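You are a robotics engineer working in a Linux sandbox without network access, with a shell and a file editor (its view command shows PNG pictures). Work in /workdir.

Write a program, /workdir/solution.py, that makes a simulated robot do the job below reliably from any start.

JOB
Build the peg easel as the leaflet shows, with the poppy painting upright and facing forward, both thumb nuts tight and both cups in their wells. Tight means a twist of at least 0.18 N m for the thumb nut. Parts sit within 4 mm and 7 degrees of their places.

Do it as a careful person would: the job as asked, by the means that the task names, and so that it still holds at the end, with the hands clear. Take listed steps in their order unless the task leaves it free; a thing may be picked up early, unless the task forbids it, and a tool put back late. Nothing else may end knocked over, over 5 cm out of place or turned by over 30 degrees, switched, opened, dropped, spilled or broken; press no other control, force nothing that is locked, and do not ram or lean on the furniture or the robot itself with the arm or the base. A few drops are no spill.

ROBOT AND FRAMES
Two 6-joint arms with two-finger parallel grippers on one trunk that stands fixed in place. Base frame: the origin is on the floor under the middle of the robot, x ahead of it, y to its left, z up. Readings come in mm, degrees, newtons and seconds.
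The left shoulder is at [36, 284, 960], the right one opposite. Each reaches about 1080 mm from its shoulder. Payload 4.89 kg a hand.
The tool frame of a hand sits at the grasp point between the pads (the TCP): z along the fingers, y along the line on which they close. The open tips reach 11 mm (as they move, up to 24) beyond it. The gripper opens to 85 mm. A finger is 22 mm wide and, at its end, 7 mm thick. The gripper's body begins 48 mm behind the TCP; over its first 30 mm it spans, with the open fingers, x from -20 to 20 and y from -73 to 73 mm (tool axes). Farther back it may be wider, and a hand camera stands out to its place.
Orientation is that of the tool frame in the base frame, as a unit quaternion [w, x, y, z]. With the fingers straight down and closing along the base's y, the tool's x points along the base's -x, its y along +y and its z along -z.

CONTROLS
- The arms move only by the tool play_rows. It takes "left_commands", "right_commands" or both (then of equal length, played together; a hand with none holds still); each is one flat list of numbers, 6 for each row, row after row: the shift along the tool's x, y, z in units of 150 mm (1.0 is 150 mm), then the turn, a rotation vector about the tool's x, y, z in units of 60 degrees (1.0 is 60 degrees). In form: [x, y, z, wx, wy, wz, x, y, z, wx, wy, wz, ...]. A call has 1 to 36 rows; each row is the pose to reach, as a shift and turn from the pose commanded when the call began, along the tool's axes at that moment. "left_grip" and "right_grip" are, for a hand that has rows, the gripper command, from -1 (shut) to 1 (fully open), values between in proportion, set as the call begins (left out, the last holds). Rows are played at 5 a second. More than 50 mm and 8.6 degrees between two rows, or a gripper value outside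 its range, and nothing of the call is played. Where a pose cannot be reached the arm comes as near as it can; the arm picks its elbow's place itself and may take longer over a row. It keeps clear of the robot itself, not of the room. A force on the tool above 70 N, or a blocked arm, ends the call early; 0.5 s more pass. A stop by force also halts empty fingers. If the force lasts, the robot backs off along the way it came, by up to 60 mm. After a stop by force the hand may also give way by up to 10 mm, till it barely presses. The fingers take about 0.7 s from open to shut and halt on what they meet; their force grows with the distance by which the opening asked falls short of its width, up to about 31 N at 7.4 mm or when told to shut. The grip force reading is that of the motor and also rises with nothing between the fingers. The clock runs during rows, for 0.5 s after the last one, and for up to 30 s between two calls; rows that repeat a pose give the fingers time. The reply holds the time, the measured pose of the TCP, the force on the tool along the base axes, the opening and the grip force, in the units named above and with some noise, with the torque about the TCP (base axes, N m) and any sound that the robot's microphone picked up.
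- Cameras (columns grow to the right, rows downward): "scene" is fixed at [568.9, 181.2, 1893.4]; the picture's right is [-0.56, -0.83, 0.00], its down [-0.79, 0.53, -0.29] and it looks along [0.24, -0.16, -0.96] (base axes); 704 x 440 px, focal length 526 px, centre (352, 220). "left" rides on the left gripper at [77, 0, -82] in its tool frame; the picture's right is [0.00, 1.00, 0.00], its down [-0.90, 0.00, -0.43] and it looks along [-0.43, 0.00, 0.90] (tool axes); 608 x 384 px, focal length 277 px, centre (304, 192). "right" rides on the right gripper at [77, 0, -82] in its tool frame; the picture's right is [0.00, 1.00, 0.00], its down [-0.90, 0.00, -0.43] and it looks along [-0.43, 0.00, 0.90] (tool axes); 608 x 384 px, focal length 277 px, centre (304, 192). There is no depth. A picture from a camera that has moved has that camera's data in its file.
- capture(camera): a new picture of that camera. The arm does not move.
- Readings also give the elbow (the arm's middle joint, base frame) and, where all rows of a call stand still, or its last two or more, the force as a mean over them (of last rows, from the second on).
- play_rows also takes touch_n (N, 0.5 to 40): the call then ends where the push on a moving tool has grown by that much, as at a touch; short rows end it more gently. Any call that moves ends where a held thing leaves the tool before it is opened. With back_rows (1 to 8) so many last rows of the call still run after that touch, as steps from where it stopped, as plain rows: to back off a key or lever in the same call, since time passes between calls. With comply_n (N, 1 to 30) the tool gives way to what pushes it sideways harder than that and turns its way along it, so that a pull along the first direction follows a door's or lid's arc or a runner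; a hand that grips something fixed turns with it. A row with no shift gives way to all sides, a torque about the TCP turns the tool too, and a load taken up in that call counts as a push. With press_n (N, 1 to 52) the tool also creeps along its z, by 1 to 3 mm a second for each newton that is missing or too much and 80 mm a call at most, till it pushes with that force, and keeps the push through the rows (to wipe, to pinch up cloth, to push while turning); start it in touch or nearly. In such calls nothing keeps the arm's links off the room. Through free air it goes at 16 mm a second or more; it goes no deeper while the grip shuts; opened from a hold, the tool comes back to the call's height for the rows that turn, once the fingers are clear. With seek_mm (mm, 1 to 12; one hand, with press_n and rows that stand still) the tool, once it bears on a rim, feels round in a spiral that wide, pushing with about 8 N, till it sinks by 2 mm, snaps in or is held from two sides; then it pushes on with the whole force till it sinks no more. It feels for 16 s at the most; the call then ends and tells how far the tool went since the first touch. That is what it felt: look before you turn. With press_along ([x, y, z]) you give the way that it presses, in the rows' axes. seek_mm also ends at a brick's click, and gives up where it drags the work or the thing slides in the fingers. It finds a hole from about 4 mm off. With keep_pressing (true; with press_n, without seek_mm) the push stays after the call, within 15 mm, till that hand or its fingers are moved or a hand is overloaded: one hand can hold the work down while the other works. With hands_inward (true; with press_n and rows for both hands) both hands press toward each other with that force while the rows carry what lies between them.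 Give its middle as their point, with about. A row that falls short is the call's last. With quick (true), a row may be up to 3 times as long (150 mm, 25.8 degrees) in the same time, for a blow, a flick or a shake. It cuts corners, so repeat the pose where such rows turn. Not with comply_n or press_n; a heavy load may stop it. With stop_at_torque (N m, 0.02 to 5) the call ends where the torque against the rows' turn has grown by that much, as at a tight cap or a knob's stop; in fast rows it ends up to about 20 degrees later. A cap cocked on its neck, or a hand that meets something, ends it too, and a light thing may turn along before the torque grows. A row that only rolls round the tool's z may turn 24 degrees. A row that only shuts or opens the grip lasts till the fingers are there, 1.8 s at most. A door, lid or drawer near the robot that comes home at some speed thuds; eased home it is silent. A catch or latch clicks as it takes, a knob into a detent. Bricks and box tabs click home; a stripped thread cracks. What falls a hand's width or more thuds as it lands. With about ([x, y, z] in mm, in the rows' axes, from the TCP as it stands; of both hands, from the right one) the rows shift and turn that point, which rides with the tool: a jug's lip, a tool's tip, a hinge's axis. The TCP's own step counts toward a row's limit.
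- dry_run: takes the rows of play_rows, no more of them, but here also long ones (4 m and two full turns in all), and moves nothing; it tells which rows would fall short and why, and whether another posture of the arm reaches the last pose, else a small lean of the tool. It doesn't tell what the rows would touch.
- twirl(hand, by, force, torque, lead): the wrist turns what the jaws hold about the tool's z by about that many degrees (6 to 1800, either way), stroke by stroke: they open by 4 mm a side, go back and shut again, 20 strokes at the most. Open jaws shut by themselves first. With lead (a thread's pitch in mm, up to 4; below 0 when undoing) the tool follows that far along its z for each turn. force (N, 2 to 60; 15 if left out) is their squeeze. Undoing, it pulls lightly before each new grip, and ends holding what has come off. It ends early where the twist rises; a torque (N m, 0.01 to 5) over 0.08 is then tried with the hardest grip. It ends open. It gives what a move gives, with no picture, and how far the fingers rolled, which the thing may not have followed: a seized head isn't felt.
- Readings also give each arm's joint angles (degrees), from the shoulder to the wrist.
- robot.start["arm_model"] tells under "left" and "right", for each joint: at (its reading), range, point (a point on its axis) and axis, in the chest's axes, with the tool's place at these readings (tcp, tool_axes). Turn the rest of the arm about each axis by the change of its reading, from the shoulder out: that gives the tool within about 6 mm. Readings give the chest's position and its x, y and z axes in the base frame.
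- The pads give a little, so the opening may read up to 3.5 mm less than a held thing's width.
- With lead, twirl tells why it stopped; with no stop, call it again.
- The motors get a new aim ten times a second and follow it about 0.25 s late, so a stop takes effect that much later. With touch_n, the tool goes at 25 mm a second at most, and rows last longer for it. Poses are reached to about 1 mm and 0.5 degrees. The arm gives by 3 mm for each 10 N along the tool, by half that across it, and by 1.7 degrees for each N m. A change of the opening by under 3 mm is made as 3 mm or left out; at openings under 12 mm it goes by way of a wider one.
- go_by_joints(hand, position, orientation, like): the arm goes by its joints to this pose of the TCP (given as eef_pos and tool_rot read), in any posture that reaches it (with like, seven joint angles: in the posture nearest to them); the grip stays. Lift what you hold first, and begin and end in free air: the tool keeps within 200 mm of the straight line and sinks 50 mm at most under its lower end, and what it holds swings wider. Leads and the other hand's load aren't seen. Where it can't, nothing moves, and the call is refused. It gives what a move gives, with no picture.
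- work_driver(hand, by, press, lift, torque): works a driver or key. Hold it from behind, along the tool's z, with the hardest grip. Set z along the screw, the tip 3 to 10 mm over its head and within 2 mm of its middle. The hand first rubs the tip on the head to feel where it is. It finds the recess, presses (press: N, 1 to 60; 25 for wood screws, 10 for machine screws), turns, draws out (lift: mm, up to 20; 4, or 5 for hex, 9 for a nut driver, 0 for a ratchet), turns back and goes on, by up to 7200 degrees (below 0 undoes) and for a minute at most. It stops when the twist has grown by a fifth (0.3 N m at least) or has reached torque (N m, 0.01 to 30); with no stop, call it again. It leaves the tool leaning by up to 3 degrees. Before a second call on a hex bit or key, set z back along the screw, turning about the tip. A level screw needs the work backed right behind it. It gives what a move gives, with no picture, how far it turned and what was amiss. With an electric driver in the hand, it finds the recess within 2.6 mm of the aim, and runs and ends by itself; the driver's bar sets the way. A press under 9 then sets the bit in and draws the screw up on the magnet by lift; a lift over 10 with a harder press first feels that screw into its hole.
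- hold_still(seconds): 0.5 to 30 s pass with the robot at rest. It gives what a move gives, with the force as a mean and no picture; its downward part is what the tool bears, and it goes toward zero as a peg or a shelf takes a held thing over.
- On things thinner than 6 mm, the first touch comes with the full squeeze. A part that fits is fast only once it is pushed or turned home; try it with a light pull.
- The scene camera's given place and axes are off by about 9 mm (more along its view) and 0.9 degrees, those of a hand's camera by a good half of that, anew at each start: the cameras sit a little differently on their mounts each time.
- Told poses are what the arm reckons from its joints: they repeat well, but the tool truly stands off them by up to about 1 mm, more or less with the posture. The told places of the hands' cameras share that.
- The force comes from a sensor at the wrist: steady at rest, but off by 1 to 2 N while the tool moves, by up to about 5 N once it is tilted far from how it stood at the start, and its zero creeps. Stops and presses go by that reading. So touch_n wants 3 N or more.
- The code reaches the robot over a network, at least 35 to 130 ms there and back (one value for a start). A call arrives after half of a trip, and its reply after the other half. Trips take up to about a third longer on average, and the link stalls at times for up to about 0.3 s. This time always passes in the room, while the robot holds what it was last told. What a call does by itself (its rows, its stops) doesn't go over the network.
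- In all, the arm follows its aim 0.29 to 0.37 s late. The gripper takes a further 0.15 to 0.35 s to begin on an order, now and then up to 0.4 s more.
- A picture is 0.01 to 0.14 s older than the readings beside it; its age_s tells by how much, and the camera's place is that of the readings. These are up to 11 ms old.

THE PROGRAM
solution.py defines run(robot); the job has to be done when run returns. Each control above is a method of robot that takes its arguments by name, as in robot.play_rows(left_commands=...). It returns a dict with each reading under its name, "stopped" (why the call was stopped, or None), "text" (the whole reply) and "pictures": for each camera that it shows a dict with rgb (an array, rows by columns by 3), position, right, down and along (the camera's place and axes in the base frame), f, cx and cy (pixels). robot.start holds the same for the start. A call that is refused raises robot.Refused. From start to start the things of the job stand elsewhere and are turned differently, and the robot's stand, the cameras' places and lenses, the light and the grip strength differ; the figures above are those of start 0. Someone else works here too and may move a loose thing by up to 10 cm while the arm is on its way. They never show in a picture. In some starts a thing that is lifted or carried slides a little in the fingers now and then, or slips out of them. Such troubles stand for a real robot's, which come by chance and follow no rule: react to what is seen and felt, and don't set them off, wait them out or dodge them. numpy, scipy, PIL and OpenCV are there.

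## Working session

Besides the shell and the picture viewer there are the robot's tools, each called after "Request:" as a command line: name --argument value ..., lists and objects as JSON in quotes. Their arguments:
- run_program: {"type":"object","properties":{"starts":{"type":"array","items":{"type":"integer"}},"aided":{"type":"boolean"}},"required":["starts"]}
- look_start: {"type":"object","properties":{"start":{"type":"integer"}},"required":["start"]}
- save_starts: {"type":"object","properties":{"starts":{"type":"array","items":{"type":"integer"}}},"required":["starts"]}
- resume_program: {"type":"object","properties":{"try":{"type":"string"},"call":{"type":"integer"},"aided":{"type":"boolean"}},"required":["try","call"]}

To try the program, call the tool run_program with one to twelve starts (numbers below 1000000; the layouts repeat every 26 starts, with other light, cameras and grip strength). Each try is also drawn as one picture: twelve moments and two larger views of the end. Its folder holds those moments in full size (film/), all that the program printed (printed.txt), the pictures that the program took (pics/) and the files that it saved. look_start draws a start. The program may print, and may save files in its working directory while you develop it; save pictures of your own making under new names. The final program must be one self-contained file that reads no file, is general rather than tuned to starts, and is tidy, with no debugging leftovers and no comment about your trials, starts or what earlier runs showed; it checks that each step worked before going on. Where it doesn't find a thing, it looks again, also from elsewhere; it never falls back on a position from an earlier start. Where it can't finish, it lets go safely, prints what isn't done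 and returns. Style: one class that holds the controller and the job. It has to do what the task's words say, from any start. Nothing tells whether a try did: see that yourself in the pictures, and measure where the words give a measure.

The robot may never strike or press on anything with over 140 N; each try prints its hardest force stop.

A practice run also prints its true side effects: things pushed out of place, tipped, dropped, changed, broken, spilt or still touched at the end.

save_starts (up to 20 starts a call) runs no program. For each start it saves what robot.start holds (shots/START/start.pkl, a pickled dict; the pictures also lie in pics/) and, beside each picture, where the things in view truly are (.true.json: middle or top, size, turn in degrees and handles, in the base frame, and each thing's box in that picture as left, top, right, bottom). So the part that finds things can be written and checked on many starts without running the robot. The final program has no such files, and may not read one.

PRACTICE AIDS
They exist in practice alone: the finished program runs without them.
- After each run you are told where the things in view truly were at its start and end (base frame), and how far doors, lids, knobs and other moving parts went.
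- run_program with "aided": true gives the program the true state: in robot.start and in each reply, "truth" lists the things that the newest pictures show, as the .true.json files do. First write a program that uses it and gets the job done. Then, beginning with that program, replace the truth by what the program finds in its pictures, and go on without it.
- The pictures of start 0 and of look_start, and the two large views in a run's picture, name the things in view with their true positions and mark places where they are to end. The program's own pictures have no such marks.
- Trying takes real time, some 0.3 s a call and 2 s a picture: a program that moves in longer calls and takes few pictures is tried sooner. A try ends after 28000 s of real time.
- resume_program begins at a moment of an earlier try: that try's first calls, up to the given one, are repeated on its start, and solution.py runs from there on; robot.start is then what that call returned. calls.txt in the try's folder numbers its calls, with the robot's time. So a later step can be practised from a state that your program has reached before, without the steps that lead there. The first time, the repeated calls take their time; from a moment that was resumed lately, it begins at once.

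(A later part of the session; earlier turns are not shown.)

```bash
cd /workdir; cat src/70_hand.py src/75_mount.py
```

```text
    # ------------------------------------------------------------ taking and setting down

    def still_holds(self, side):
        thing = self.held[side]
        return bool(thing) and max(thing.width - 6, 1) < self.gap(side) < thing.width + 4

    def check_hold(self, side):
        if not self.still_holds(side):
            raise Setback(f"the {self.held[side].model.name} has left the fingers")

    def shows_depth(self, thing, pictures):
        """Whether the pictures tell how far a held thing is from its hand's camera; a cup mirrors too much for that."""
        return len(pictures) > 1 and thing.model is not CUP

    def grip_freedom(self, thing, pictures):
        free = self.shows_depth(thing, pictures) or not thing.model.round
        return self.freedom(thing, [3, 0.4, 2 if free else 0.15, 0.7, 5 if free else 1.5, 0.7], SIGHT)

    def fit_grip(self, side, pictures):
        """Fits how a thing sits in the fingers; the hand's own picture is the first."""
        thing = self.held[side]
        start, tries, deep = thing.grip, [], self.shows_depth(thing, pictures)
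        trials = [(depth, 0) for depth in (0, 3, -3, 6, -6)] if deep else [(0, 0), (0, 8)]
        for attempt in range(len(trials) + 12):
            if attempt < len(trials):
                slide, slack = shift(z=trials[attempt][0]), trials[attempt][1]
            elif max(tries)[0] < thing.model.enough:
                slide = twist(self.random.normal(size=6) * [4, 0, 3 * deep, 0, 8, 0])
            else:
                break
            thing.grip = SIGHT @ slide @ inverse(SIGHT) @ start
            self.fit(pictures, [self.grip_freedom(thing, pictures)], (5, 3, 2, 1.5), slack)
            tries.append((self.likeness(pictures, thing), attempt, thing.grip))
        likeness, _, thing.grip = max(tries)
        thing.pose = self.aim[side] @ thing.grip
        return likeness

    def measure_grip(self, side):
        self.check_hold(side)
        return self.fit_grip(side, [self.capture(side)])

    def grasp(self, thing, plan, pictures):
        """Closes the fingers on a loose thing, after a last look that it is still there."""
        side, grasp = plan.side, plan.grasp
        thing.pose, thing.tries = plan.pose, thing.tries + 1
        if self.arm_room(side, [plan.pose @ grasp.pose]) < 90:
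            self.park_other(side)
        self.travel(side, plan.pose @ grasp.pose @ shift(z=-60), gap=plan.opening)
        pictures = [self.capture(side)] + pictures
        self.settle(pictures, thing, drifts=self.drifts(pictures))
        if self.likeness(pictures[:1], thing) < (0.85 - 0.1 * self.doubt) * thing.model.enough:
            raise Setback(f"the {thing.model.name} is no longer where it was")
        tool = self.where(thing) @ grasp.pose
        self.line(side, tool @ shift(z=-26))
        self.line(side, tool, step=5, touch_n=6)
        if apart(self.tool(side), tool)[0] > 4 + self.doubt:
            self.line(side, tool @ shift(z=-60))
            raise Setback(f"the fingers met something on their way to the {thing.model.name}")
        short = (inverse(self.aim[side]) @ tool)[2, 3]
        self.set_gap(side, 0)
        thing.grip, thing.width, self.held[side] = shift(z=short) @ inverse(grasp.pose), grasp.width, thing
        if not self.still_holds(side):
            self.draw_back(side, plan.opening)
            raise Setback(f"the fingers missed the {thing.model.name}")
        thing.pose, thing.seat, thing.tries = self.aim[side] @ thing.grip, None, 0

    def take(self, thing, plan, pictures):
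        self.grasp(thing, plan, pictures)
        self.line(plan.side, shift(z=40) @ self.aim[plan.side], step=12)
        self.measure_grip(plan.side)

    def draw_back(self, side, opening):
        """Opens the fingers and draws them back."""
        self.held[side] = None
        if self.gap(side) < opening - 3:
            self.play(side, [self.aim[side]] * 5, min(opening, 85))
        if apart(self.tool(side), self.aim[side])[0] > 1.5:
            self.aim[side] = self.tool(side)
        for back in (50, 30):
            if self.solve_joints(side, self.aim[side] @ shift(z=-back))[1] > 0:
                self.line(side, self.aim[side] @ shift(z=-back), step=12)
                break

    def set_down(self, side, place):
        """Lowers what a hand holds onto place till it touches, and lets go."""
        thing = self.held[side]
        self.line(side, shift(z=6) @ place @ inverse(thing.grip), step=12)
        self.line(side, shift(z=-3) @ place @ inverse(thing.grip), step=2, touch_n=4)
        self.draw_back(side, thing.width + 12)
        thing.pose = place

    def move_base(self, goal):
        """Lifts the base a little and carries it to goal, in two goes if it is far; tells whether there was a way."""
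        base = self.base
        for _ in range(6):
            pictures = self.inspect(base, self.free_hand(base))
            distance, turned = apart(base.pose, goal)
            if distance < 10 and turned < 4:
                return True
            if self.room_among(self.base_at(goal), self.family(base)) < 2:
                return False
            stops = [goal] + [goal @ turn("z", yaw) for yaw in (90, -90, 180) if distance > 15]
            plan = next(filter(None, map(self.choose_carry, stops)), None)
            if plan is None:
                return False
            self.park_other(plan.side)
            self.grasp(base, plan, pictures)
            self.line(plan.side, plan.way[0] @ inverse(base.grip), step=8)
            if self.play(plan.side, [pose @ inverse(base.grip) for pose in plan.way[1:-1]]):
                raise Setback("the base was stopped on its way")
            self.set_down(plan.side, plan.way[-1])
        raise Setback("the base does not stay at its place")

    def make_room(self):
        """Lays the loose thing elsewhere that is nearest to the base or to its site."""
        balls = np.vstack([self.base_at(self.base.pose), self.base_at(self.site)])
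        thing = min((t for t in self.loose() if t is not self.base),
                    key=lambda t: self.room_among(balls, [other for other in self.things if other is not t], 500))
        pictures = self.inspect(thing, self.free_hand(thing))
        plan = self.choose(thing, thing.pose, {side: [0] * len(thing.model.grasps) for side in SIDES})
        if plan is None:
            return self.drag(thing)
        self.take(thing, plan, pictures)
        self.put_away(plan.side)

    def lay_down(self, side, place):
        thing = self.held[side]
        self.travel(side, shift(z=40) @ place @ inverse(thing.grip))
        self.measure_grip(side)
        self.set_down(side, place)

    def put_away(self, side):
        """Lays what a hand holds at a free place: as it lies best, or else as it hangs."""
        thing = self.held[side]
        model = thing.model
        for rest in (model.rests[0], resting(DOWN @ thing.grip, model.cloud, model.middle)):
            places = self.free_places(thing, rest, thing.pose[1, 3])[:100]
            for place, twin in product(places, model.twins[::3] if model.round else model.twins):
                tool = place @ twin @ inverse(thing.grip)
                path = [tool, tool @ shift(z=-50), shift(z=40) @ tool]
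                if tool[2, 2] < -0.5 and self.strain(side, path, thing.width + 12, [thing]) < np.inf:
                    return self.lay_down(side, place @ twin)
        raise Setback(f"there is no place to lay the {model.name}")

    def drag(self, thing):
        """Draws a thing that no grasp can take to where there is more room."""
        plan = self.choose_drag(thing)
        if plan is None:
            raise Setback(f"no grasp can take the {thing.model.name}")
        side, tool = plan.side, plan.tool
        self.park_other(side)
        self.travel(side, tool @ shift(z=-50), gap=plan.gap)
        self.line(side, shift(z=10) @ tool)
        if self.line(side, shift(z=-5) @ tool, step=2, touch_n=3):
            shares = np.linspace(0, 1, int(length(plan.move) / 3))
            rows = [shift(*share * plan.move) @ self.aim[side] for share in shares]
            self.play(side, rows, press_n=4, press_along=(-tool[2, :3]).tolist())
            thing.pose = shift(*plan.move) @ thing.pose
        self.line(side, shift(z=10) @ self.aim[side], step=5)
        self.line(side, self.aim[side] @ shift(z=-40))

    def fetch(self, task):
        """Takes a part for task in a grasp that can mount it, and gives the hand.

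        If need be the part is first laid down anew, or drawn to another place where grasps keep failing.
        """
        for _ in range(6):
            things = [t for t in self.loose() if t.model is task.model]
            costs = self.seat_costs(things[0], task)
            plans = [self.choose(t, t.pose, costs) for t in things]
            thing, plan = min(zip(things, plans), key=lambda pair: pair[1].cost if pair[1] else np.inf)
            pictures = self.inspect(thing, plan.side if plan else self.free_hand(thing))
            if self.lies_flat(thing) and thing.pose[2, 1] < 0:
                raise Setback("the painting lies face up, and no grasp can take it")
            if thing.tries > 2 and thing.model is not PAINTING:
                thing.tries = 0
                self.drag(thing)
                continue
            costs = self.seat_costs(thing, task)
            plan = self.choose(thing, thing.pose, costs)
            if plan:
                self.take(thing, plan, pictures)
                return plan.side
            plan = self.choose_detour(thing, costs)
            if plan:
                self.take(thing, plan, pictures)
                self.lay_down(plan.side, plan.place)
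            else:
                self.drag(thing)
        raise Setback(f"the {task.model.name} cannot be brought into a fit grasp")

    # ------------------------------------------------------------ mounting

    def fit_easel(self, pictures, part=None):
        """Fits the base, its uprights and a held or just mounted part to pictures; the first one sets the frame."""
        base = self.base
        base.pose = frame(np.r_[base.pose[:2, 3], self.table.height], UP, base.pose[:3, 1] * [1, 1, 0])
        unknowns = [self.freedom(base, [3, 3, 0.7, 0.2, 0.2, 1.5]), *self.drifts(pictures)]
        for upright in self.all_of(UPRIGHT):
            if upright.seat is not None and upright is not part:
                upright.seat = upright.meant
                unknowns.append(self.freedom(upright, [0.1, 0.1, 0.4, 0.3, 0.4, 0.3],
                                             upright.seat @ shift(z=SOCKET_DEPTH / 2)))
        if part:
            is_held = part.seat is None
            unknowns.append(self.grip_freedom(part, pictures) if is_held else self.freedom(part, [1, 1, 3, 1, 1, 1]))
        self.fit(pictures, unknowns, (5, 3, 2, 1.5, 1.2))

    def find_easel(self, pictures):
        """Fits the easel to pictures, also where it has slid a little."""
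        self.fit_easel(pictures)
        if self.agreement(pictures, self.base)[0] < 0.55:
            self.fit(pictures, [self.freedom(self.base, [8, 8, 0.1, 0.1, 0.1, 4])], (4, 3, 2), slack=14)
            self.fit_easel(pictures)

    def check_easel(self, pictures):
        share, points = self.agreement(pictures, self.base)
        if points > 40 and share < 0.55:
            raise Setback("the easel is not where it was")

    def observe(self, side, earlier=(), afresh=True):
        """Looks with both hands at the easel and at the part in the hand of side."""
        self.check_hold(side)
        thing = self.held[side]
        pictures = [self.capture(side), self.capture(OTHER[side])]
        if self.in_sight(pictures[1], self.cloud(thing), thing).mean() < 0.05:
            pictures.pop()
        pictures += earlier
        if afresh:
            self.find_easel(pictures)
            self.fit_grip(side, pictures[:1] if thing.model is CUP else pictures)
        self.fit_easel(pictures, thing)
        self.check_easel(pictures)
        return pictures

    def watch(self, side, task, earlier=()):
        """Brings the free hand's camera to where it sees a held part meet its place; tells whether it could."""
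        thing, other = self.held[side], OTHER[side]
        height = min(task.tight + 4, self.height_left(side, task))
        coming = [self.approach(task, task.twin, thing.grip, h) for h in (height, max(height - 25, 0))]
        points = np.vstack([carry(coming[0] @ thing.grip, ring(15, 8)[0] + mouth - depth * UP)
                            for mouth in task.mouths for depth in task.depths])
        eyes = [carry(self.aim[side], LENS[:3, 3])] + [picture.told[:3, 3] for picture in earlier]
        thing.pose = coming[0] @ thing.grip
        pose = self.vantage(other, points, 160 + 30 * len(task.mouths), task.slants, eyes, coming=coming)
        thing.pose = self.aim[side] @ thing.grip
        if pose is not None:
            self.travel(other, pose, gap=85)
        return pose is not None

    def way(self, task):
        return self.base.pose[:3, :3] @ task.way

    def offsets(self, task, pose):
        """How far a part at pose is from its seat along its way, and how its mouths stand off that way."""
        off = carry(pose, task.mouths) - carry(self.base.pose @ self.seat_of(task, task.twin), task.mouths)
        heights = -off @ self.way(task)
        return heights.mean(), off + np.outer(heights, self.way(task))

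    def height_left(self, side, task):
        return self.offsets(task, self.aim[side] @ self.held[side].grip)[0]

    def run_up(self, side, task, height):
        """The joints lag a little behind their aims, so a part always arrives the way that it is to go on."""
        poses = [self.approach(task, task.twin, self.held[side].grip, height + h) for h in (8, 8, 6, 4, 2, 0)]
        self.line(side, poses[0], step=10)
        self.play(side, poses)

    def align(self, side, task):
        """Lines a held part up just short of where it fits tightly, by what the cameras show of both."""
        thing = self.held[side]
        self.watch(side, task)
        earlier = self.observe(side)[1:]
        for attempt in range(1, 6):
            self.run_up(side, task, task.tight + 4)
            if attempt == 1 and not self.watch(side, task, earlier):
                earlier = []
            self.observe(side, earlier, afresh=attempt == 1)
            misses = self.offsets(task, thing.pose)[1]
            miss = max(length(misses.mean(0)), 0.5 * length(misses).max())
            turned = apart(self.base.pose @ self.seat_of(task, task.twin), thing.pose)[1]
            if miss < task.play + 0.1 * attempt and turned < 0.7 + 0.1 * attempt:
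                break

    def advance(self, side, task, height, force, step=3):
        """Moves a held part on along its way till it is height mm short of its seat or meets this force."""
        thing, free = self.held[side], self.force(side)
        aside = self.offsets(task, self.aim[side] @ thing.grip)[1].mean(0)
        goal = shift(*aside) @ self.approach(task, task.twin, thing.grip, height)
        if not self.line(side, goal, step=step, touch_n=force):
            self.ease(side, free)
        self.check_hold(side)

    def press(self, side, task, force, **options):
        along, free = self.aim[side][:3, :3].T @ self.way(task), self.force(side)
        self.play(side, [self.aim[side]] * 4, press_n=force, press_along=along.tolist(), **options)
        self.ease(side, free)
        self.check_hold(side)

    def withdraw(self, side, task):
        """Draws a held part off the easel, the way it came."""
        height, misses = self.offsets(task, self.aim[side] @ self.held[side].grip)
        if height < task.entry + 12 and length(misses).max() < 30:
            self.line(side, shift(*self.way(task) * (height - task.entry - 14)) @ self.aim[side], step=6)

    def dab(self, side, task):
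        """Tries a small part on its place with light touches, ever farther round its aim; tells whether it went in."""
        thing = self.held[side]
        bottom = self.stop_short(task, thing.grip, thing.width) - 3
        across = frame(np.zeros(3), self.way(task), [0, 1, 0])
        for k in range(20):
            aside = shift(*carry(across @ turn("z", 137.5 * k), [0.45 * np.sqrt(k), 0, 0]))
            self.play(side, [aside @ self.approach(task, task.twin, thing.grip, task.tight + h) for h in (8, 8, 5, 3)])
            self.line(side, aside @ self.approach(task, task.twin, thing.grip, bottom), step=1.5, touch_n=4)
            self.check_hold(side)
            if self.height_left(side, task) < task.tight - 4:
                return True
        return False

    def enter(self, side, task, feel):
        """Gets a lined-up part past its mouth, pressing or feeling round if it catches; tells whether it is in."""
        if task.model is NUT or task.model is CUP:
            return self.dab(side, task)
        inside = task.tight - 3.5
        self.advance(side, task, inside - 3, 5, step=1.5)
        self.observe(side)
        if self.height_left(side, task) > inside and task.model is not PEG:
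            self.press(side, task, 8, **({"seek_mm": 3} if feel else {}))
            self.observe(side)
        return self.height_left(side, task) < inside

    def slide_home(self, side, task):
        """Moves a part that is past its mouth on to its seat."""
        thing = self.held[side]
        short = self.stop_short(task, thing.grip, thing.width)
        for attempt in range(4 * (self.height_left(side, task) > short + 1.5)):
            if task.model is PEG:
                self.advance(side, task, short or -1, 4)
                self.observe(side)
            else:
                self.advance(side, task, short - 3, 6 + 5 * attempt)
            if self.height_left(side, task) < short + 2:
                return
            if task.model is not PEG:
                self.press(side, task, 9 + 4 * attempt, comply_n=2)
                self.observe(side)
                if self.height_left(side, task) < short + 2:
                    return

    def book(self, task, thing, height):
        """Books a part as mounted, height mm short of its seat."""
        thing.meant, thing.seat = task.seat @ task.twin, self.seat_of(task, task.twin, height)
        task.part = thing

    def bring(self, task):
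        """Fetches a part, unless a hand holds it already, and carries it to its place; gives the hand."""
        side = next((s for s in SIDES if self.held[s]), None) or self.fetch(task)
        thing = self.held[side]
        for brush in (0, 1.5):
            cost, twin = self.seat_option(side, thing, task, thing.grip, thing.width, brush)
            if cost < np.inf:
                break
        else:
            raise Setback(f"the {thing.model.name} sits badly in the fingers")
        task.twin = twin
        self.travel(side, self.approach(task, twin, thing.grip, task.entry + 20))
        self.measure_grip(side)
        return side

    def take_hold_again(self, task, pictures):
        """Grasps a part that sits on the easel but is not home; gives the hand."""
        thing, plans = task.part, []
        for side, grasp in product(SIDES, thing.model.grasps):
            grip = inverse(grasp.pose)
            cost, twin = self.seat_option(side, thing, task, grip, grasp.width)
            if cost < np.inf:
                plans.append(Record(cost=cost + grasp.cost + self.stop_short(task, grip, grasp.width), side=side,
                                    twin=twin, grasp=grasp, opening=grasp.width + 10,
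                                    pose=self.where(thing) @ inverse(task.twin) @ twin))
        if not plans:
            raise Setback(f"no grasp can reach the {thing.model.name} on the easel")
        plan = min(plans, key=lambda option: option.cost)
        thing.seat, task.twin = thing.seat @ inverse(task.twin) @ plan.twin, plan.twin
        thing.meant = task.seat @ plan.twin
        self.grasp(thing, plan, pictures)
        task.part = None
        self.watch(plan.side, task)
        self.observe(plan.side)
        return plan.side

    def push_home(self, task):
        """Taps a peg that sits in its hole the rest of the way with the shut fingers; one long push would wedge it."""
        thing = task.part
        height = self.offsets(task, self.where(thing))[0]
        pushes = [pinch([0, 0, PEG_HEAD], tilt, 0)[0] for tilt in (0, 15)] + pinch([-6, 0, PEG_HEAD + 11], 90, 0)
        grips = [inverse(push.pose) for push in pushes]
        plans = [(*self.seat_option(side, thing, task, grip, 0), side, grip) for side in SIDES for grip in grips]
        cost, twin, side, grip = min(plans, key=lambda plan: plan[0] - 4 * plan[3][2, 2] ** 2)
        if cost == np.inf:
            raise Setback("no hand can reach the peg on the easel")
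        before = self.approach(task, twin, grip, task.entry + 15)
        self.travel(side, before, gap=0)
        if not self.line(side, self.approach(task, twin, grip, height + 3), step=5, touch_n=4):
            self.play(side, [self.approach(task, twin, grip, h + back)
                             for h in np.arange(height - 2, -3.5, -2) for back in (0, 0, 0, 4, 4, 4)])
        self.line(side, before, step=12)
        thing.seat = self.seat_of(task, task.twin)

    def fit_seat(self, task, pictures):
        """Fits how a part sits on the easel, trying all places at which it may have stuck; tells its likeness."""
        thing, tries = task.part, []
        self.find_easel(pictures)
        self.fit_easel(pictures, thing)
        starts = [self.seat_of(task, task.twin, height) for height in (0, 4, 8, 13, task.tight, task.entry)]
        starts += [starts[0] @ shift(aside) for aside in range(-66, 67, 12) if thing.model is PAINTING]
        for start in [None, *starts]:
            if start is not None:
                thing.seat = start
                self.fit(pictures, [self.freedom(thing, [2, 2, 3, 2, 2, 2])], (4, 3, 2, 1.5), slack=5)
            tries.append((self.likeness(pictures, thing), len(tries), thing.seat))
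        likeness, _, thing.seat = max(tries)
        if thing.model.round:
            thing.seat = frame(thing.seat[:3, 3], thing.seat[:3, 2], thing.meant[:3, 1])
        return likeness

    def examine(self, task):
        """Looks at a part on the easel and fits how it sits; gives the pictures, or None if it is gone."""
        thing, pictures = task.part, []
        pose, start = self.where(thing), thing.seat
        points = carry(pose, thing.model.cloud[::2])
        points = points[self.room_for_eyes(points, thing)]
        slants = LEVEL if task.model is PEG and self.yaw > 0 else (35, 55, 70)
        for side in sorted(SIDES, key=lambda s: -SIDES[s] * (pose[1, 3] - self.base.pose[1, 3] + 1)):
            pictures += self.look_at(side, points, 180 + 0.7 * thing.model.radius, 2, slants, thing)
            if pictures and self.fit_seat(task, pictures) > 0.85 * thing.model.enough:
                if self.agreement(pictures, self.base)[0] > 0.55:
                    return pictures
            thing.seat = start
        self.check_easel(pictures)
        return None

    def room_for_eyes(self, points, thing):
        """Which points of a mounted part lie outside the other parts."""
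        return np.min([distances(points, self.where(t) @ place, half, is_rod) for t in self.family(self.base)
                       if t is not thing for place, half, is_rod in t.model.solids], axis=0) > 0.5

    def is_home(self, task):
        thing = task.part
        height, misses = self.offsets(task, self.where(thing))
        in_line = length(misses).max() < (4 if task.hosts else 2.6) and angle(thing.seat[:3, 2], thing.meant[:3, 2]) < 6
        return -4 < height < 2.4 and in_line and (task.fast or task.model is not NUT)

    def install(self, task):
        """Mounts one part and makes sure that it sits."""
        for _ in range(6):
            if task.part:
                pictures = self.examine(task)
                task.unseen = 0 if pictures else task.unseen + 1
                if task.unseen == 2:
                    self.lose(task.part)
                    task.part, task.unseen = None, 0
                if not pictures:
                    raise Setback(f"the {task.model.name} is not seen on the easel")
                if self.is_home(task):
                    return
                if task.model is PEG:
                    self.push_home(task)
                    continue
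                if task.model is NUT and self.offsets(task, self.where(task.part))[0] < THREAD_LENGTH + 3:
                    self.tighten(task, pictures)
                    continue
                side = self.take_hold_again(task, pictures)
            else:
                side = self.bring(task)
            thing = self.held[side]
            for attempt in range(4):
                height, misses = self.offsets(task, thing.pose)
                if height < task.tight - 3.5 and length(misses).max() < 2.6:
                    break
                if attempt == 3:
                    raise Setback(f"the {thing.model.name} does not go in")
                self.withdraw(side, task)
                self.align(side, task)
                if self.enter(side, task, feel=attempt > 0):
                    break
            self.slide_home(side, task)
            self.book(task, thing, max(self.height_left(side, task), 0))
            self.draw_back(side, thing.width + 10)
        raise Setback(f"the {task.model.name} does not go home")
```

```bash
cd /workdir; cat src/77_nut.py src/80_job.py
```

```text
    # ------------------------------------------------------------ work with both hands

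    def ledge_pose(self):
        return self.base.pose @ self.seat_of(next(task for task in self.tasks if task.model is LEDGE), EYE)

    def choose_hands(self, task, options, gap, spots, rolls):
        """The best option (side, grip, cost) for a hand at a mounted part, with the other one's grasp on the ledge."""
        plans = []
        for side, grip, cost in options:
            tool = self.approach(task, EYE, grip, 0)
            cost += self.strain(side, [tool @ shift(z=-back) for back in (6, 25, 55)], gap, [task.part], 2)
            bodies = [self.body(side, tool @ twist([0, 0, z, 0, 0, roll]), gap) for roll in rolls for z in (0, -55)]
            for spot, tilt in product(spots, (45, 53, 61)) if cost < np.inf else ():
                for grasp in pinch([spot, 0, 5], tilt * np.sign(spot), 54):
                    path = [self.ledge_pose() @ grasp.pose @ shift(z=-back) for back in (0, 30, 60)]
                    room = min(self.between(body, self.other_arm(side, pose)) for body in bodies for pose in path[::2])
                    if room > 12:
                        strain = self.strain(OTHER[side], path, LEDGE_OPENING, self.all_of(LEDGE)) + 40 / room
                        plans.append(Record(cost=cost + strain - tilt / 30, side=side, grip=grip, gap=gap,
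                                            end=np.sign(spot), grasp=grasp))
        plan = min((plan for plan in plans if plan.cost < np.inf), key=lambda plan: plan.cost, default=None)
        if plan is None:
            raise Setback(f"the hands cannot reach the {task.model.name} and the ledge at once")
        return plan

    def reach_in(self, side, goal):
        self.line(side, goal @ shift(z=-22))
        if self.line(side, goal, step=5, touch_n=6) and apart(self.tool(side), goal)[0] > 2.5:
            raise Setback("the fingers met something at the easel")

    @contextmanager
    def hands_at(self, task, plan, pictures, height):
        """Sets open fingers round a part, height mm short of its seat, while the other hand holds the ledge.

        That keeps the light easel from sliding along, and takes the weight off the pegs.
        """
        side, helper = plan.side, OTHER[plan.side]
        waiting = self.ledge_pose() @ plan.grasp.pose @ shift(z=-60)
        self.park_other(helper)
        self.travel(helper, waiting, gap=LEDGE_OPENING)
        self.travel(side, self.approach(task, EYE, plan.grip, 0) @ shift(z=-55), gap=max(plan.gap, NUT_OPENING))
        if apart(self.aim[helper], waiting)[0] > 5:
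            raise Setback("the arms block each other")
        latest = [self.capture(side), self.capture(helper)]
        self.find_easel(latest + pictures)
        self.fit_easel(latest + pictures, task.part)
        self.check_easel(latest)
        hold, pivot = self.ledge_pose() @ plan.grasp.pose, self.ledge_pose() @ shift(95 * plan.end, 0, 10)
        try:
            self.set_gap(side, plan.gap)
            self.reach_in(helper, hold)
            self.set_gap(helper, 0)
            if abs(self.gap(helper) - 53) > 5:
                raise Setback("the fingers missed the ledge")
            self.play(helper, [pivot @ shift(z=2) @ turn("y", 1.2 * plan.end) @ inverse(pivot) @ hold] * 3)
            self.reach_in(side, self.approach(task, EYE, plan.grip, height))
            yield
            task.part.seat = self.seat_of(task, task.twin)
        finally:
            self.draw_back(side, plan.gap)
            if self.gap(helper) < LEDGE_OPENING - 5:
                self.play(helper, [hold] * 3)
            self.draw_back(helper, LEDGE_OPENING)

    def pull_home(self, task, pictures, height):
        """Draws a peg under the ledge into its hole, by the end that stands out behind the upright."""
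        options = []
        for side, tilt, roll in product(SIDES, (22, 28, 34), (90, -90)):
            corner = shift(0, 6.1 - 8 * np.tan(np.radians(tilt)), -UPRIGHT_DEPTH) @ turn("x", tilt)
            options.append((side, inverse(corner @ shift(0, -11, -tip(PEG_OPENING)) @ turn("z", roll)), tilt / 6))
        plan, way = self.choose_hands(task, options, PEG_OPENING, [95 * task.hosts[0]], [0]), self.way(task)
        with self.hands_at(task, plan, pictures, -2):
            self.line(plan.side, shift(*-6 * way) @ self.aim[plan.side], step=0.7, touch_n=3)
            self.set_gap(plan.side, 0)
            if self.gap(plan.side) > 1:
                self.line(plan.side, shift(*(height + 3) * way) @ self.aim[plan.side], step=0.7, touch_n=4)

    def wrist_roll(self, side, pose):
        """The last joint's angle at a pose, counted so that turning a nut on lowers it."""
        return SIDES[side] * self.solve_joints(side, pose)[0][5]

    def stroke(self, side, goal, gap, sink=0.0, **options):
        """Sets the fingers and rolls the wrist to the angle goal, sinking by sink mm; tells why it stopped, if so."""
        degrees = self.wrist_roll(side, self.aim[side]) - goal
        shares = np.linspace(0, 1, 1 + int(np.ceil(abs(degrees) / 23.9)))
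        rows = np.outer(shares, [0, 0, sink / 150, 0, 0, degrees / 60])
        options.update({side + "_commands": rows.ravel().tolist(), side + "_grip": gap / 42.5 - 1})
        stopped = self.call("play_rows", **options)["stopped"]
        self.aim[side] = self.tool(side) if stopped else self.aim[side] @ shift(z=sink) @ turn("z", degrees)
        return stopped

    def run_down(self, side, height):
        """Turns a nut down that is height mm short of its seat; tells whether it came tight there.

        Weak fingers slip on it before the first of the torques is reached, so the next ones ask for less.
        """
        lead = 2 * STROKE / 360 * THREAD_PITCH
        for _ in range(int((THREAD_LENGTH + 3) / lead)):
            self.stroke(side, STROKE, NUT_OPENING)
            stopped = self.stroke(side, -STROKE, 21, min(lead, height), stop_at_torque=0.12)
            height = max(height - lead, 0)
            if stopped:
                break
        for torque in NUT_TORQUES:
            reply = self.call("twirl", hand=side, by=90, force=15, torque=torque, lead=0.0)
            self.aim[side] = self.tool(side)
            if "twist" in (reply["stopped"] or ""):
                return height < 1.5
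        return False

    def tighten(self, task, pictures):
        """Tightens a nut that sits on its stud."""
        height = float(np.clip(self.offsets(task, self.where(task.part))[0], 0, THREAD_LENGTH))
        tool = self.approach(task, EYE, inverse(NUT_GRASP), 0)
        options = [(side, inverse(turn("z", -self.wrist_roll(side, tool)) @ NUT_GRASP), 0) for side in SIDES]
        plan = self.choose_hands(task, options, NUT_OPENING, (87, -87), range(0, 360, 45))
        with self.hands_at(task, plan, pictures, height):
            task.fast = self.run_down(plan.side, height)

    # ------------------------------------------------------------ the job

    def task(self, model, seat, entry, tight=None, play=0.4, mouths=((0, 0, 0),), hosts=(), way=-MAST[:3, 2],
             slants=STEEP):
        """A part's seat on the base and how it gets there.

        The part goes along way; entry and tight tell how far before the seat it first meets the easel and where its
        mouths (points of the part) have to be right within play. hosts are the sides of the uprights that take it.
        """
        return Record(model=model, seat=seat, entry=entry, tight=tight or entry, play=play, hosts=hosts, way=way,
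                      mouths=np.array(mouths, float), slants=slants, depths=(2, 16) if slants is LEVEL else (2,),
                      yaw=-90 if model is UPRIGHT or model is PEG else 90, twin=EYE,
                      part=None, unseen=0, checks=0, crept=False, fast=False, done=False)

    def leaflet(self):
        """The tasks in the order of the leaflet."""
        feet, both = MAST @ shift(z=-SOCKET_DEPTH), (-1, 1)

        def pair(y, z):
            return [(-60, y, z), (60, y, z)]

        return ([self.task(UPRIGHT, feet @ shift(-60 * sign), SOCKET_DEPTH) for sign in both]
                + [self.task(PEG, feet @ shift(-60 * sign, -8, 56) @ turn("x", 90), 26, mouths=[(0, 0, -26)],
                             hosts=[-sign], way=MAST[:3, 1]) for sign in both]
                + [self.task(LEDGE, feet @ shift(0, -11, 63.5), 206.5, 176.5, 0.5, pair(11, 0), both, slants=LEVEL),
                   self.task(PAINTING, feet @ shift(0, -17, 83.5), 15, 10, 0.7, pair(0, 0)),
                   self.task(HOLDER, feet @ shift(0, -11, 204.5), 65.5, 26.5, 0.6, pair(11, 9), both, slants=LEVEL),
                   self.task(RAIL, feet @ shift(z=240), 30, 30, 0.6, pair(0, 0), both, slants=LEVEL)]
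                + [self.task(NUT, feet @ shift(60 * sign, 0, 256), 14, hosts=[sign], slants=LEVEL) for sign in both]
                + [self.task(CUP, shift(45 * sign, -78.5, 20), 10, way=-UP) for sign in both])

    def stand(self, task):
        """Where the base is worked on: between the boards, near the table's edge and away from the next long part.

        With its front away from the robot, it is turned a little so that the nearer arm gets round to the wells.
        """
        x = np.clip(EASY_REACH, self.table.near + 118, self.table.near + 148)
        y = np.mean([board.pose[1, 3] for board in self.all_of(BOARD)])
        yaw = task.yaw + 1.5 * np.degrees(np.arctan2(y, x)) * (task.yaw > 0)
        aside = 25 * np.sign(y - self.middle(self.all_of(UPRIGHT if task.yaw < 0 else LEDGE)[0])[1])
        places = []
        for ahead, left in product(np.arange(0, max(FULL_REACH - x, 1), 10), range(-40, 41, 4)):
            pose = shift(x + ahead, y + left, self.table.height) @ turn("z", yaw)
            room = self.room_among(self.base_at(pose), self.family(self.base), 10)
            places.append((2 * ahead + abs(left - aside) - 20 * room, len(places), pose))
        return min(places)[2]

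    def let_go(self, task, keep):
        """Frees the hands, unless keep lets one hold on to its part."""
        for side in SIDES:
            thing, self.aim[side] = self.held[side], self.tool(side)
            if not thing:
                continue
            if thing is self.base:
                flat = frame(np.r_[thing.pose[:2, 3], self.table.height], UP, thing.pose[:3, 1] * [1, 1, 0])
                if self.still_holds(side):
                    self.set_down(side, flat)
                else:
                    self.draw_back(side, thing.width + 12)
                thing.pose = flat
            elif self.still_holds(side):
                self.withdraw(side, task)
                if not keep:
                    self.put_away(side)
            else:
                height, misses = self.offsets(task, thing.pose)
                above, aside = (130, 70) if thing.model is PAINTING else (30, 8)
                if height < task.entry + above and length(misses).max() < aside:
                    self.book(task, thing, 0.0)
                else:
                    self.lose(thing)
                self.draw_back(side, thing.width + 12)

    def recover(self, task, keep):
        """After a setback: frees the hands and looks where things are."""
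        self.let_go(task, keep)
        for side in SIDES:
            if not self.held[side]:
                self.park(side)
        self.inspect(self.base, self.free_hand(self.base))
        while self.lost:
            self.find_again(self.lost[-1])
            self.lost.pop()

    def review(self):
        """Looks the easel over, and takes up again the tasks whose parts are no longer in place."""
        tasks = [task for task in self.tasks if task.done and task.model is not PEG]
        if not tasks:
            return
        points = self.cloud(self.base)[::6]
        pictures = [picture for side in SIDES for picture in self.look_at(side, points, 340, 1, (35, 50))]
        self.find_easel(pictures)
        for task in tasks:
            thing = task.part
            shown = max((self.in_sight(picture, self.cloud(thing), thing).mean() for picture in pictures), default=0)
            if shown > 0.5 and self.likeness(pictures, thing) < 0.6 * thing.model.enough:
                task.done = bool(self.examine(task)) and self.is_home(task)

    def doubt_pegs(self):
        for task in self.tasks:
            task.checks = 4 * (task.model is PEG and task.done)

    def secure_pegs(self):
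        """Sets the pegs home again where carrying the base or turning a nut has worked them out."""
        covered = self.all_of(LEDGE)[0].seat is not None
        for task in self.tasks:
            while task.checks:
                task.checks -= 1
                pictures = self.examine(task)
                height = self.offsets(task, self.where(task.part))[0]
                task.crept = not pictures or height > 3.5
                if not pictures or not task.checks or not 1.5 < height < (6 if covered else task.entry):
                    task.checks, task.done = 0, covered or bool(pictures) and not task.crept
                elif covered:
                    self.pull_home(task, pictures, height)
                else:
                    self.push_home(task)

    def do(self, task):
        """Sets the base right for a task and mounts its part, unless an earlier task turns out to need doing again."""
        if task.yaw != self.yaw or apart(self.base.pose, self.site)[0] > 35:
            self.set_base(task)
        self.secure_pegs()
        if self.next_task() is task:
            self.install(task)
            task.done, task.crept = True, False
            if task.model is NUT:
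                self.doubt_pegs()

    def set_base(self, task):
        """Brings the base to its stand, laying aside what is in its way."""
        self.let_go(task, keep=False)
        self.yaw = None
        self.doubt_pegs()
        for _ in range(4):
            self.site = self.stand(task)
            if self.move_base(self.site):
                self.site, self.yaw = self.base.pose, task.yaw
                return self.review()
            self.make_room()
        raise Setback("the base cannot be carried to its place")

    def next_task(self):
        """The first task that is open, unless other kinds of parts have been built over its place."""
        tasks = list(dropwhile(lambda task: task.done, self.tasks))
        return tasks[0] if tasks and all(t.model is tasks[0].model for t in tasks if t.done) else None

    def persist(self, step, task):
        """Does a step, and does it again after each setback."""
        self.berth = 0
        for attempt in range(8):
            try:
                self.doubt = min(max(attempt - 1, 0), 3)
                if attempt:
                    self.recover(task, keep=attempt % 2)
                return step(task)
            except TROUBLES as trouble:
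                print(f"Setback: {trouble}.")
        raise Setback("too many setbacks")

    def build(self):
        self.take_stock()
        for _ in range(2 * len(self.tasks)):
            task = self.next_task()
            if task is None:
                break
            self.persist(self.do, task)
            if all(task.done for task in self.tasks):
                self.persist(lambda _: self.review(), task)

    def clear_hands(self):
        self.park_other("left")
        self.park_other("right")

    def run(self):
        for step in (self.build, lambda: self.let_go(self.next_task(), keep=False), self.clear_hands):
            try:
                step()
            except TROUBLES as trouble:
                print(f"Cannot go on: {trouble}.")
        undone = [task.model.name for task in self.tasks if task.crept or not task.done]
        print("Not done: " + ", ".join(undone) if undone else "The easel is built.")


def run(robot):
    EaselBuilder(robot).run()
```

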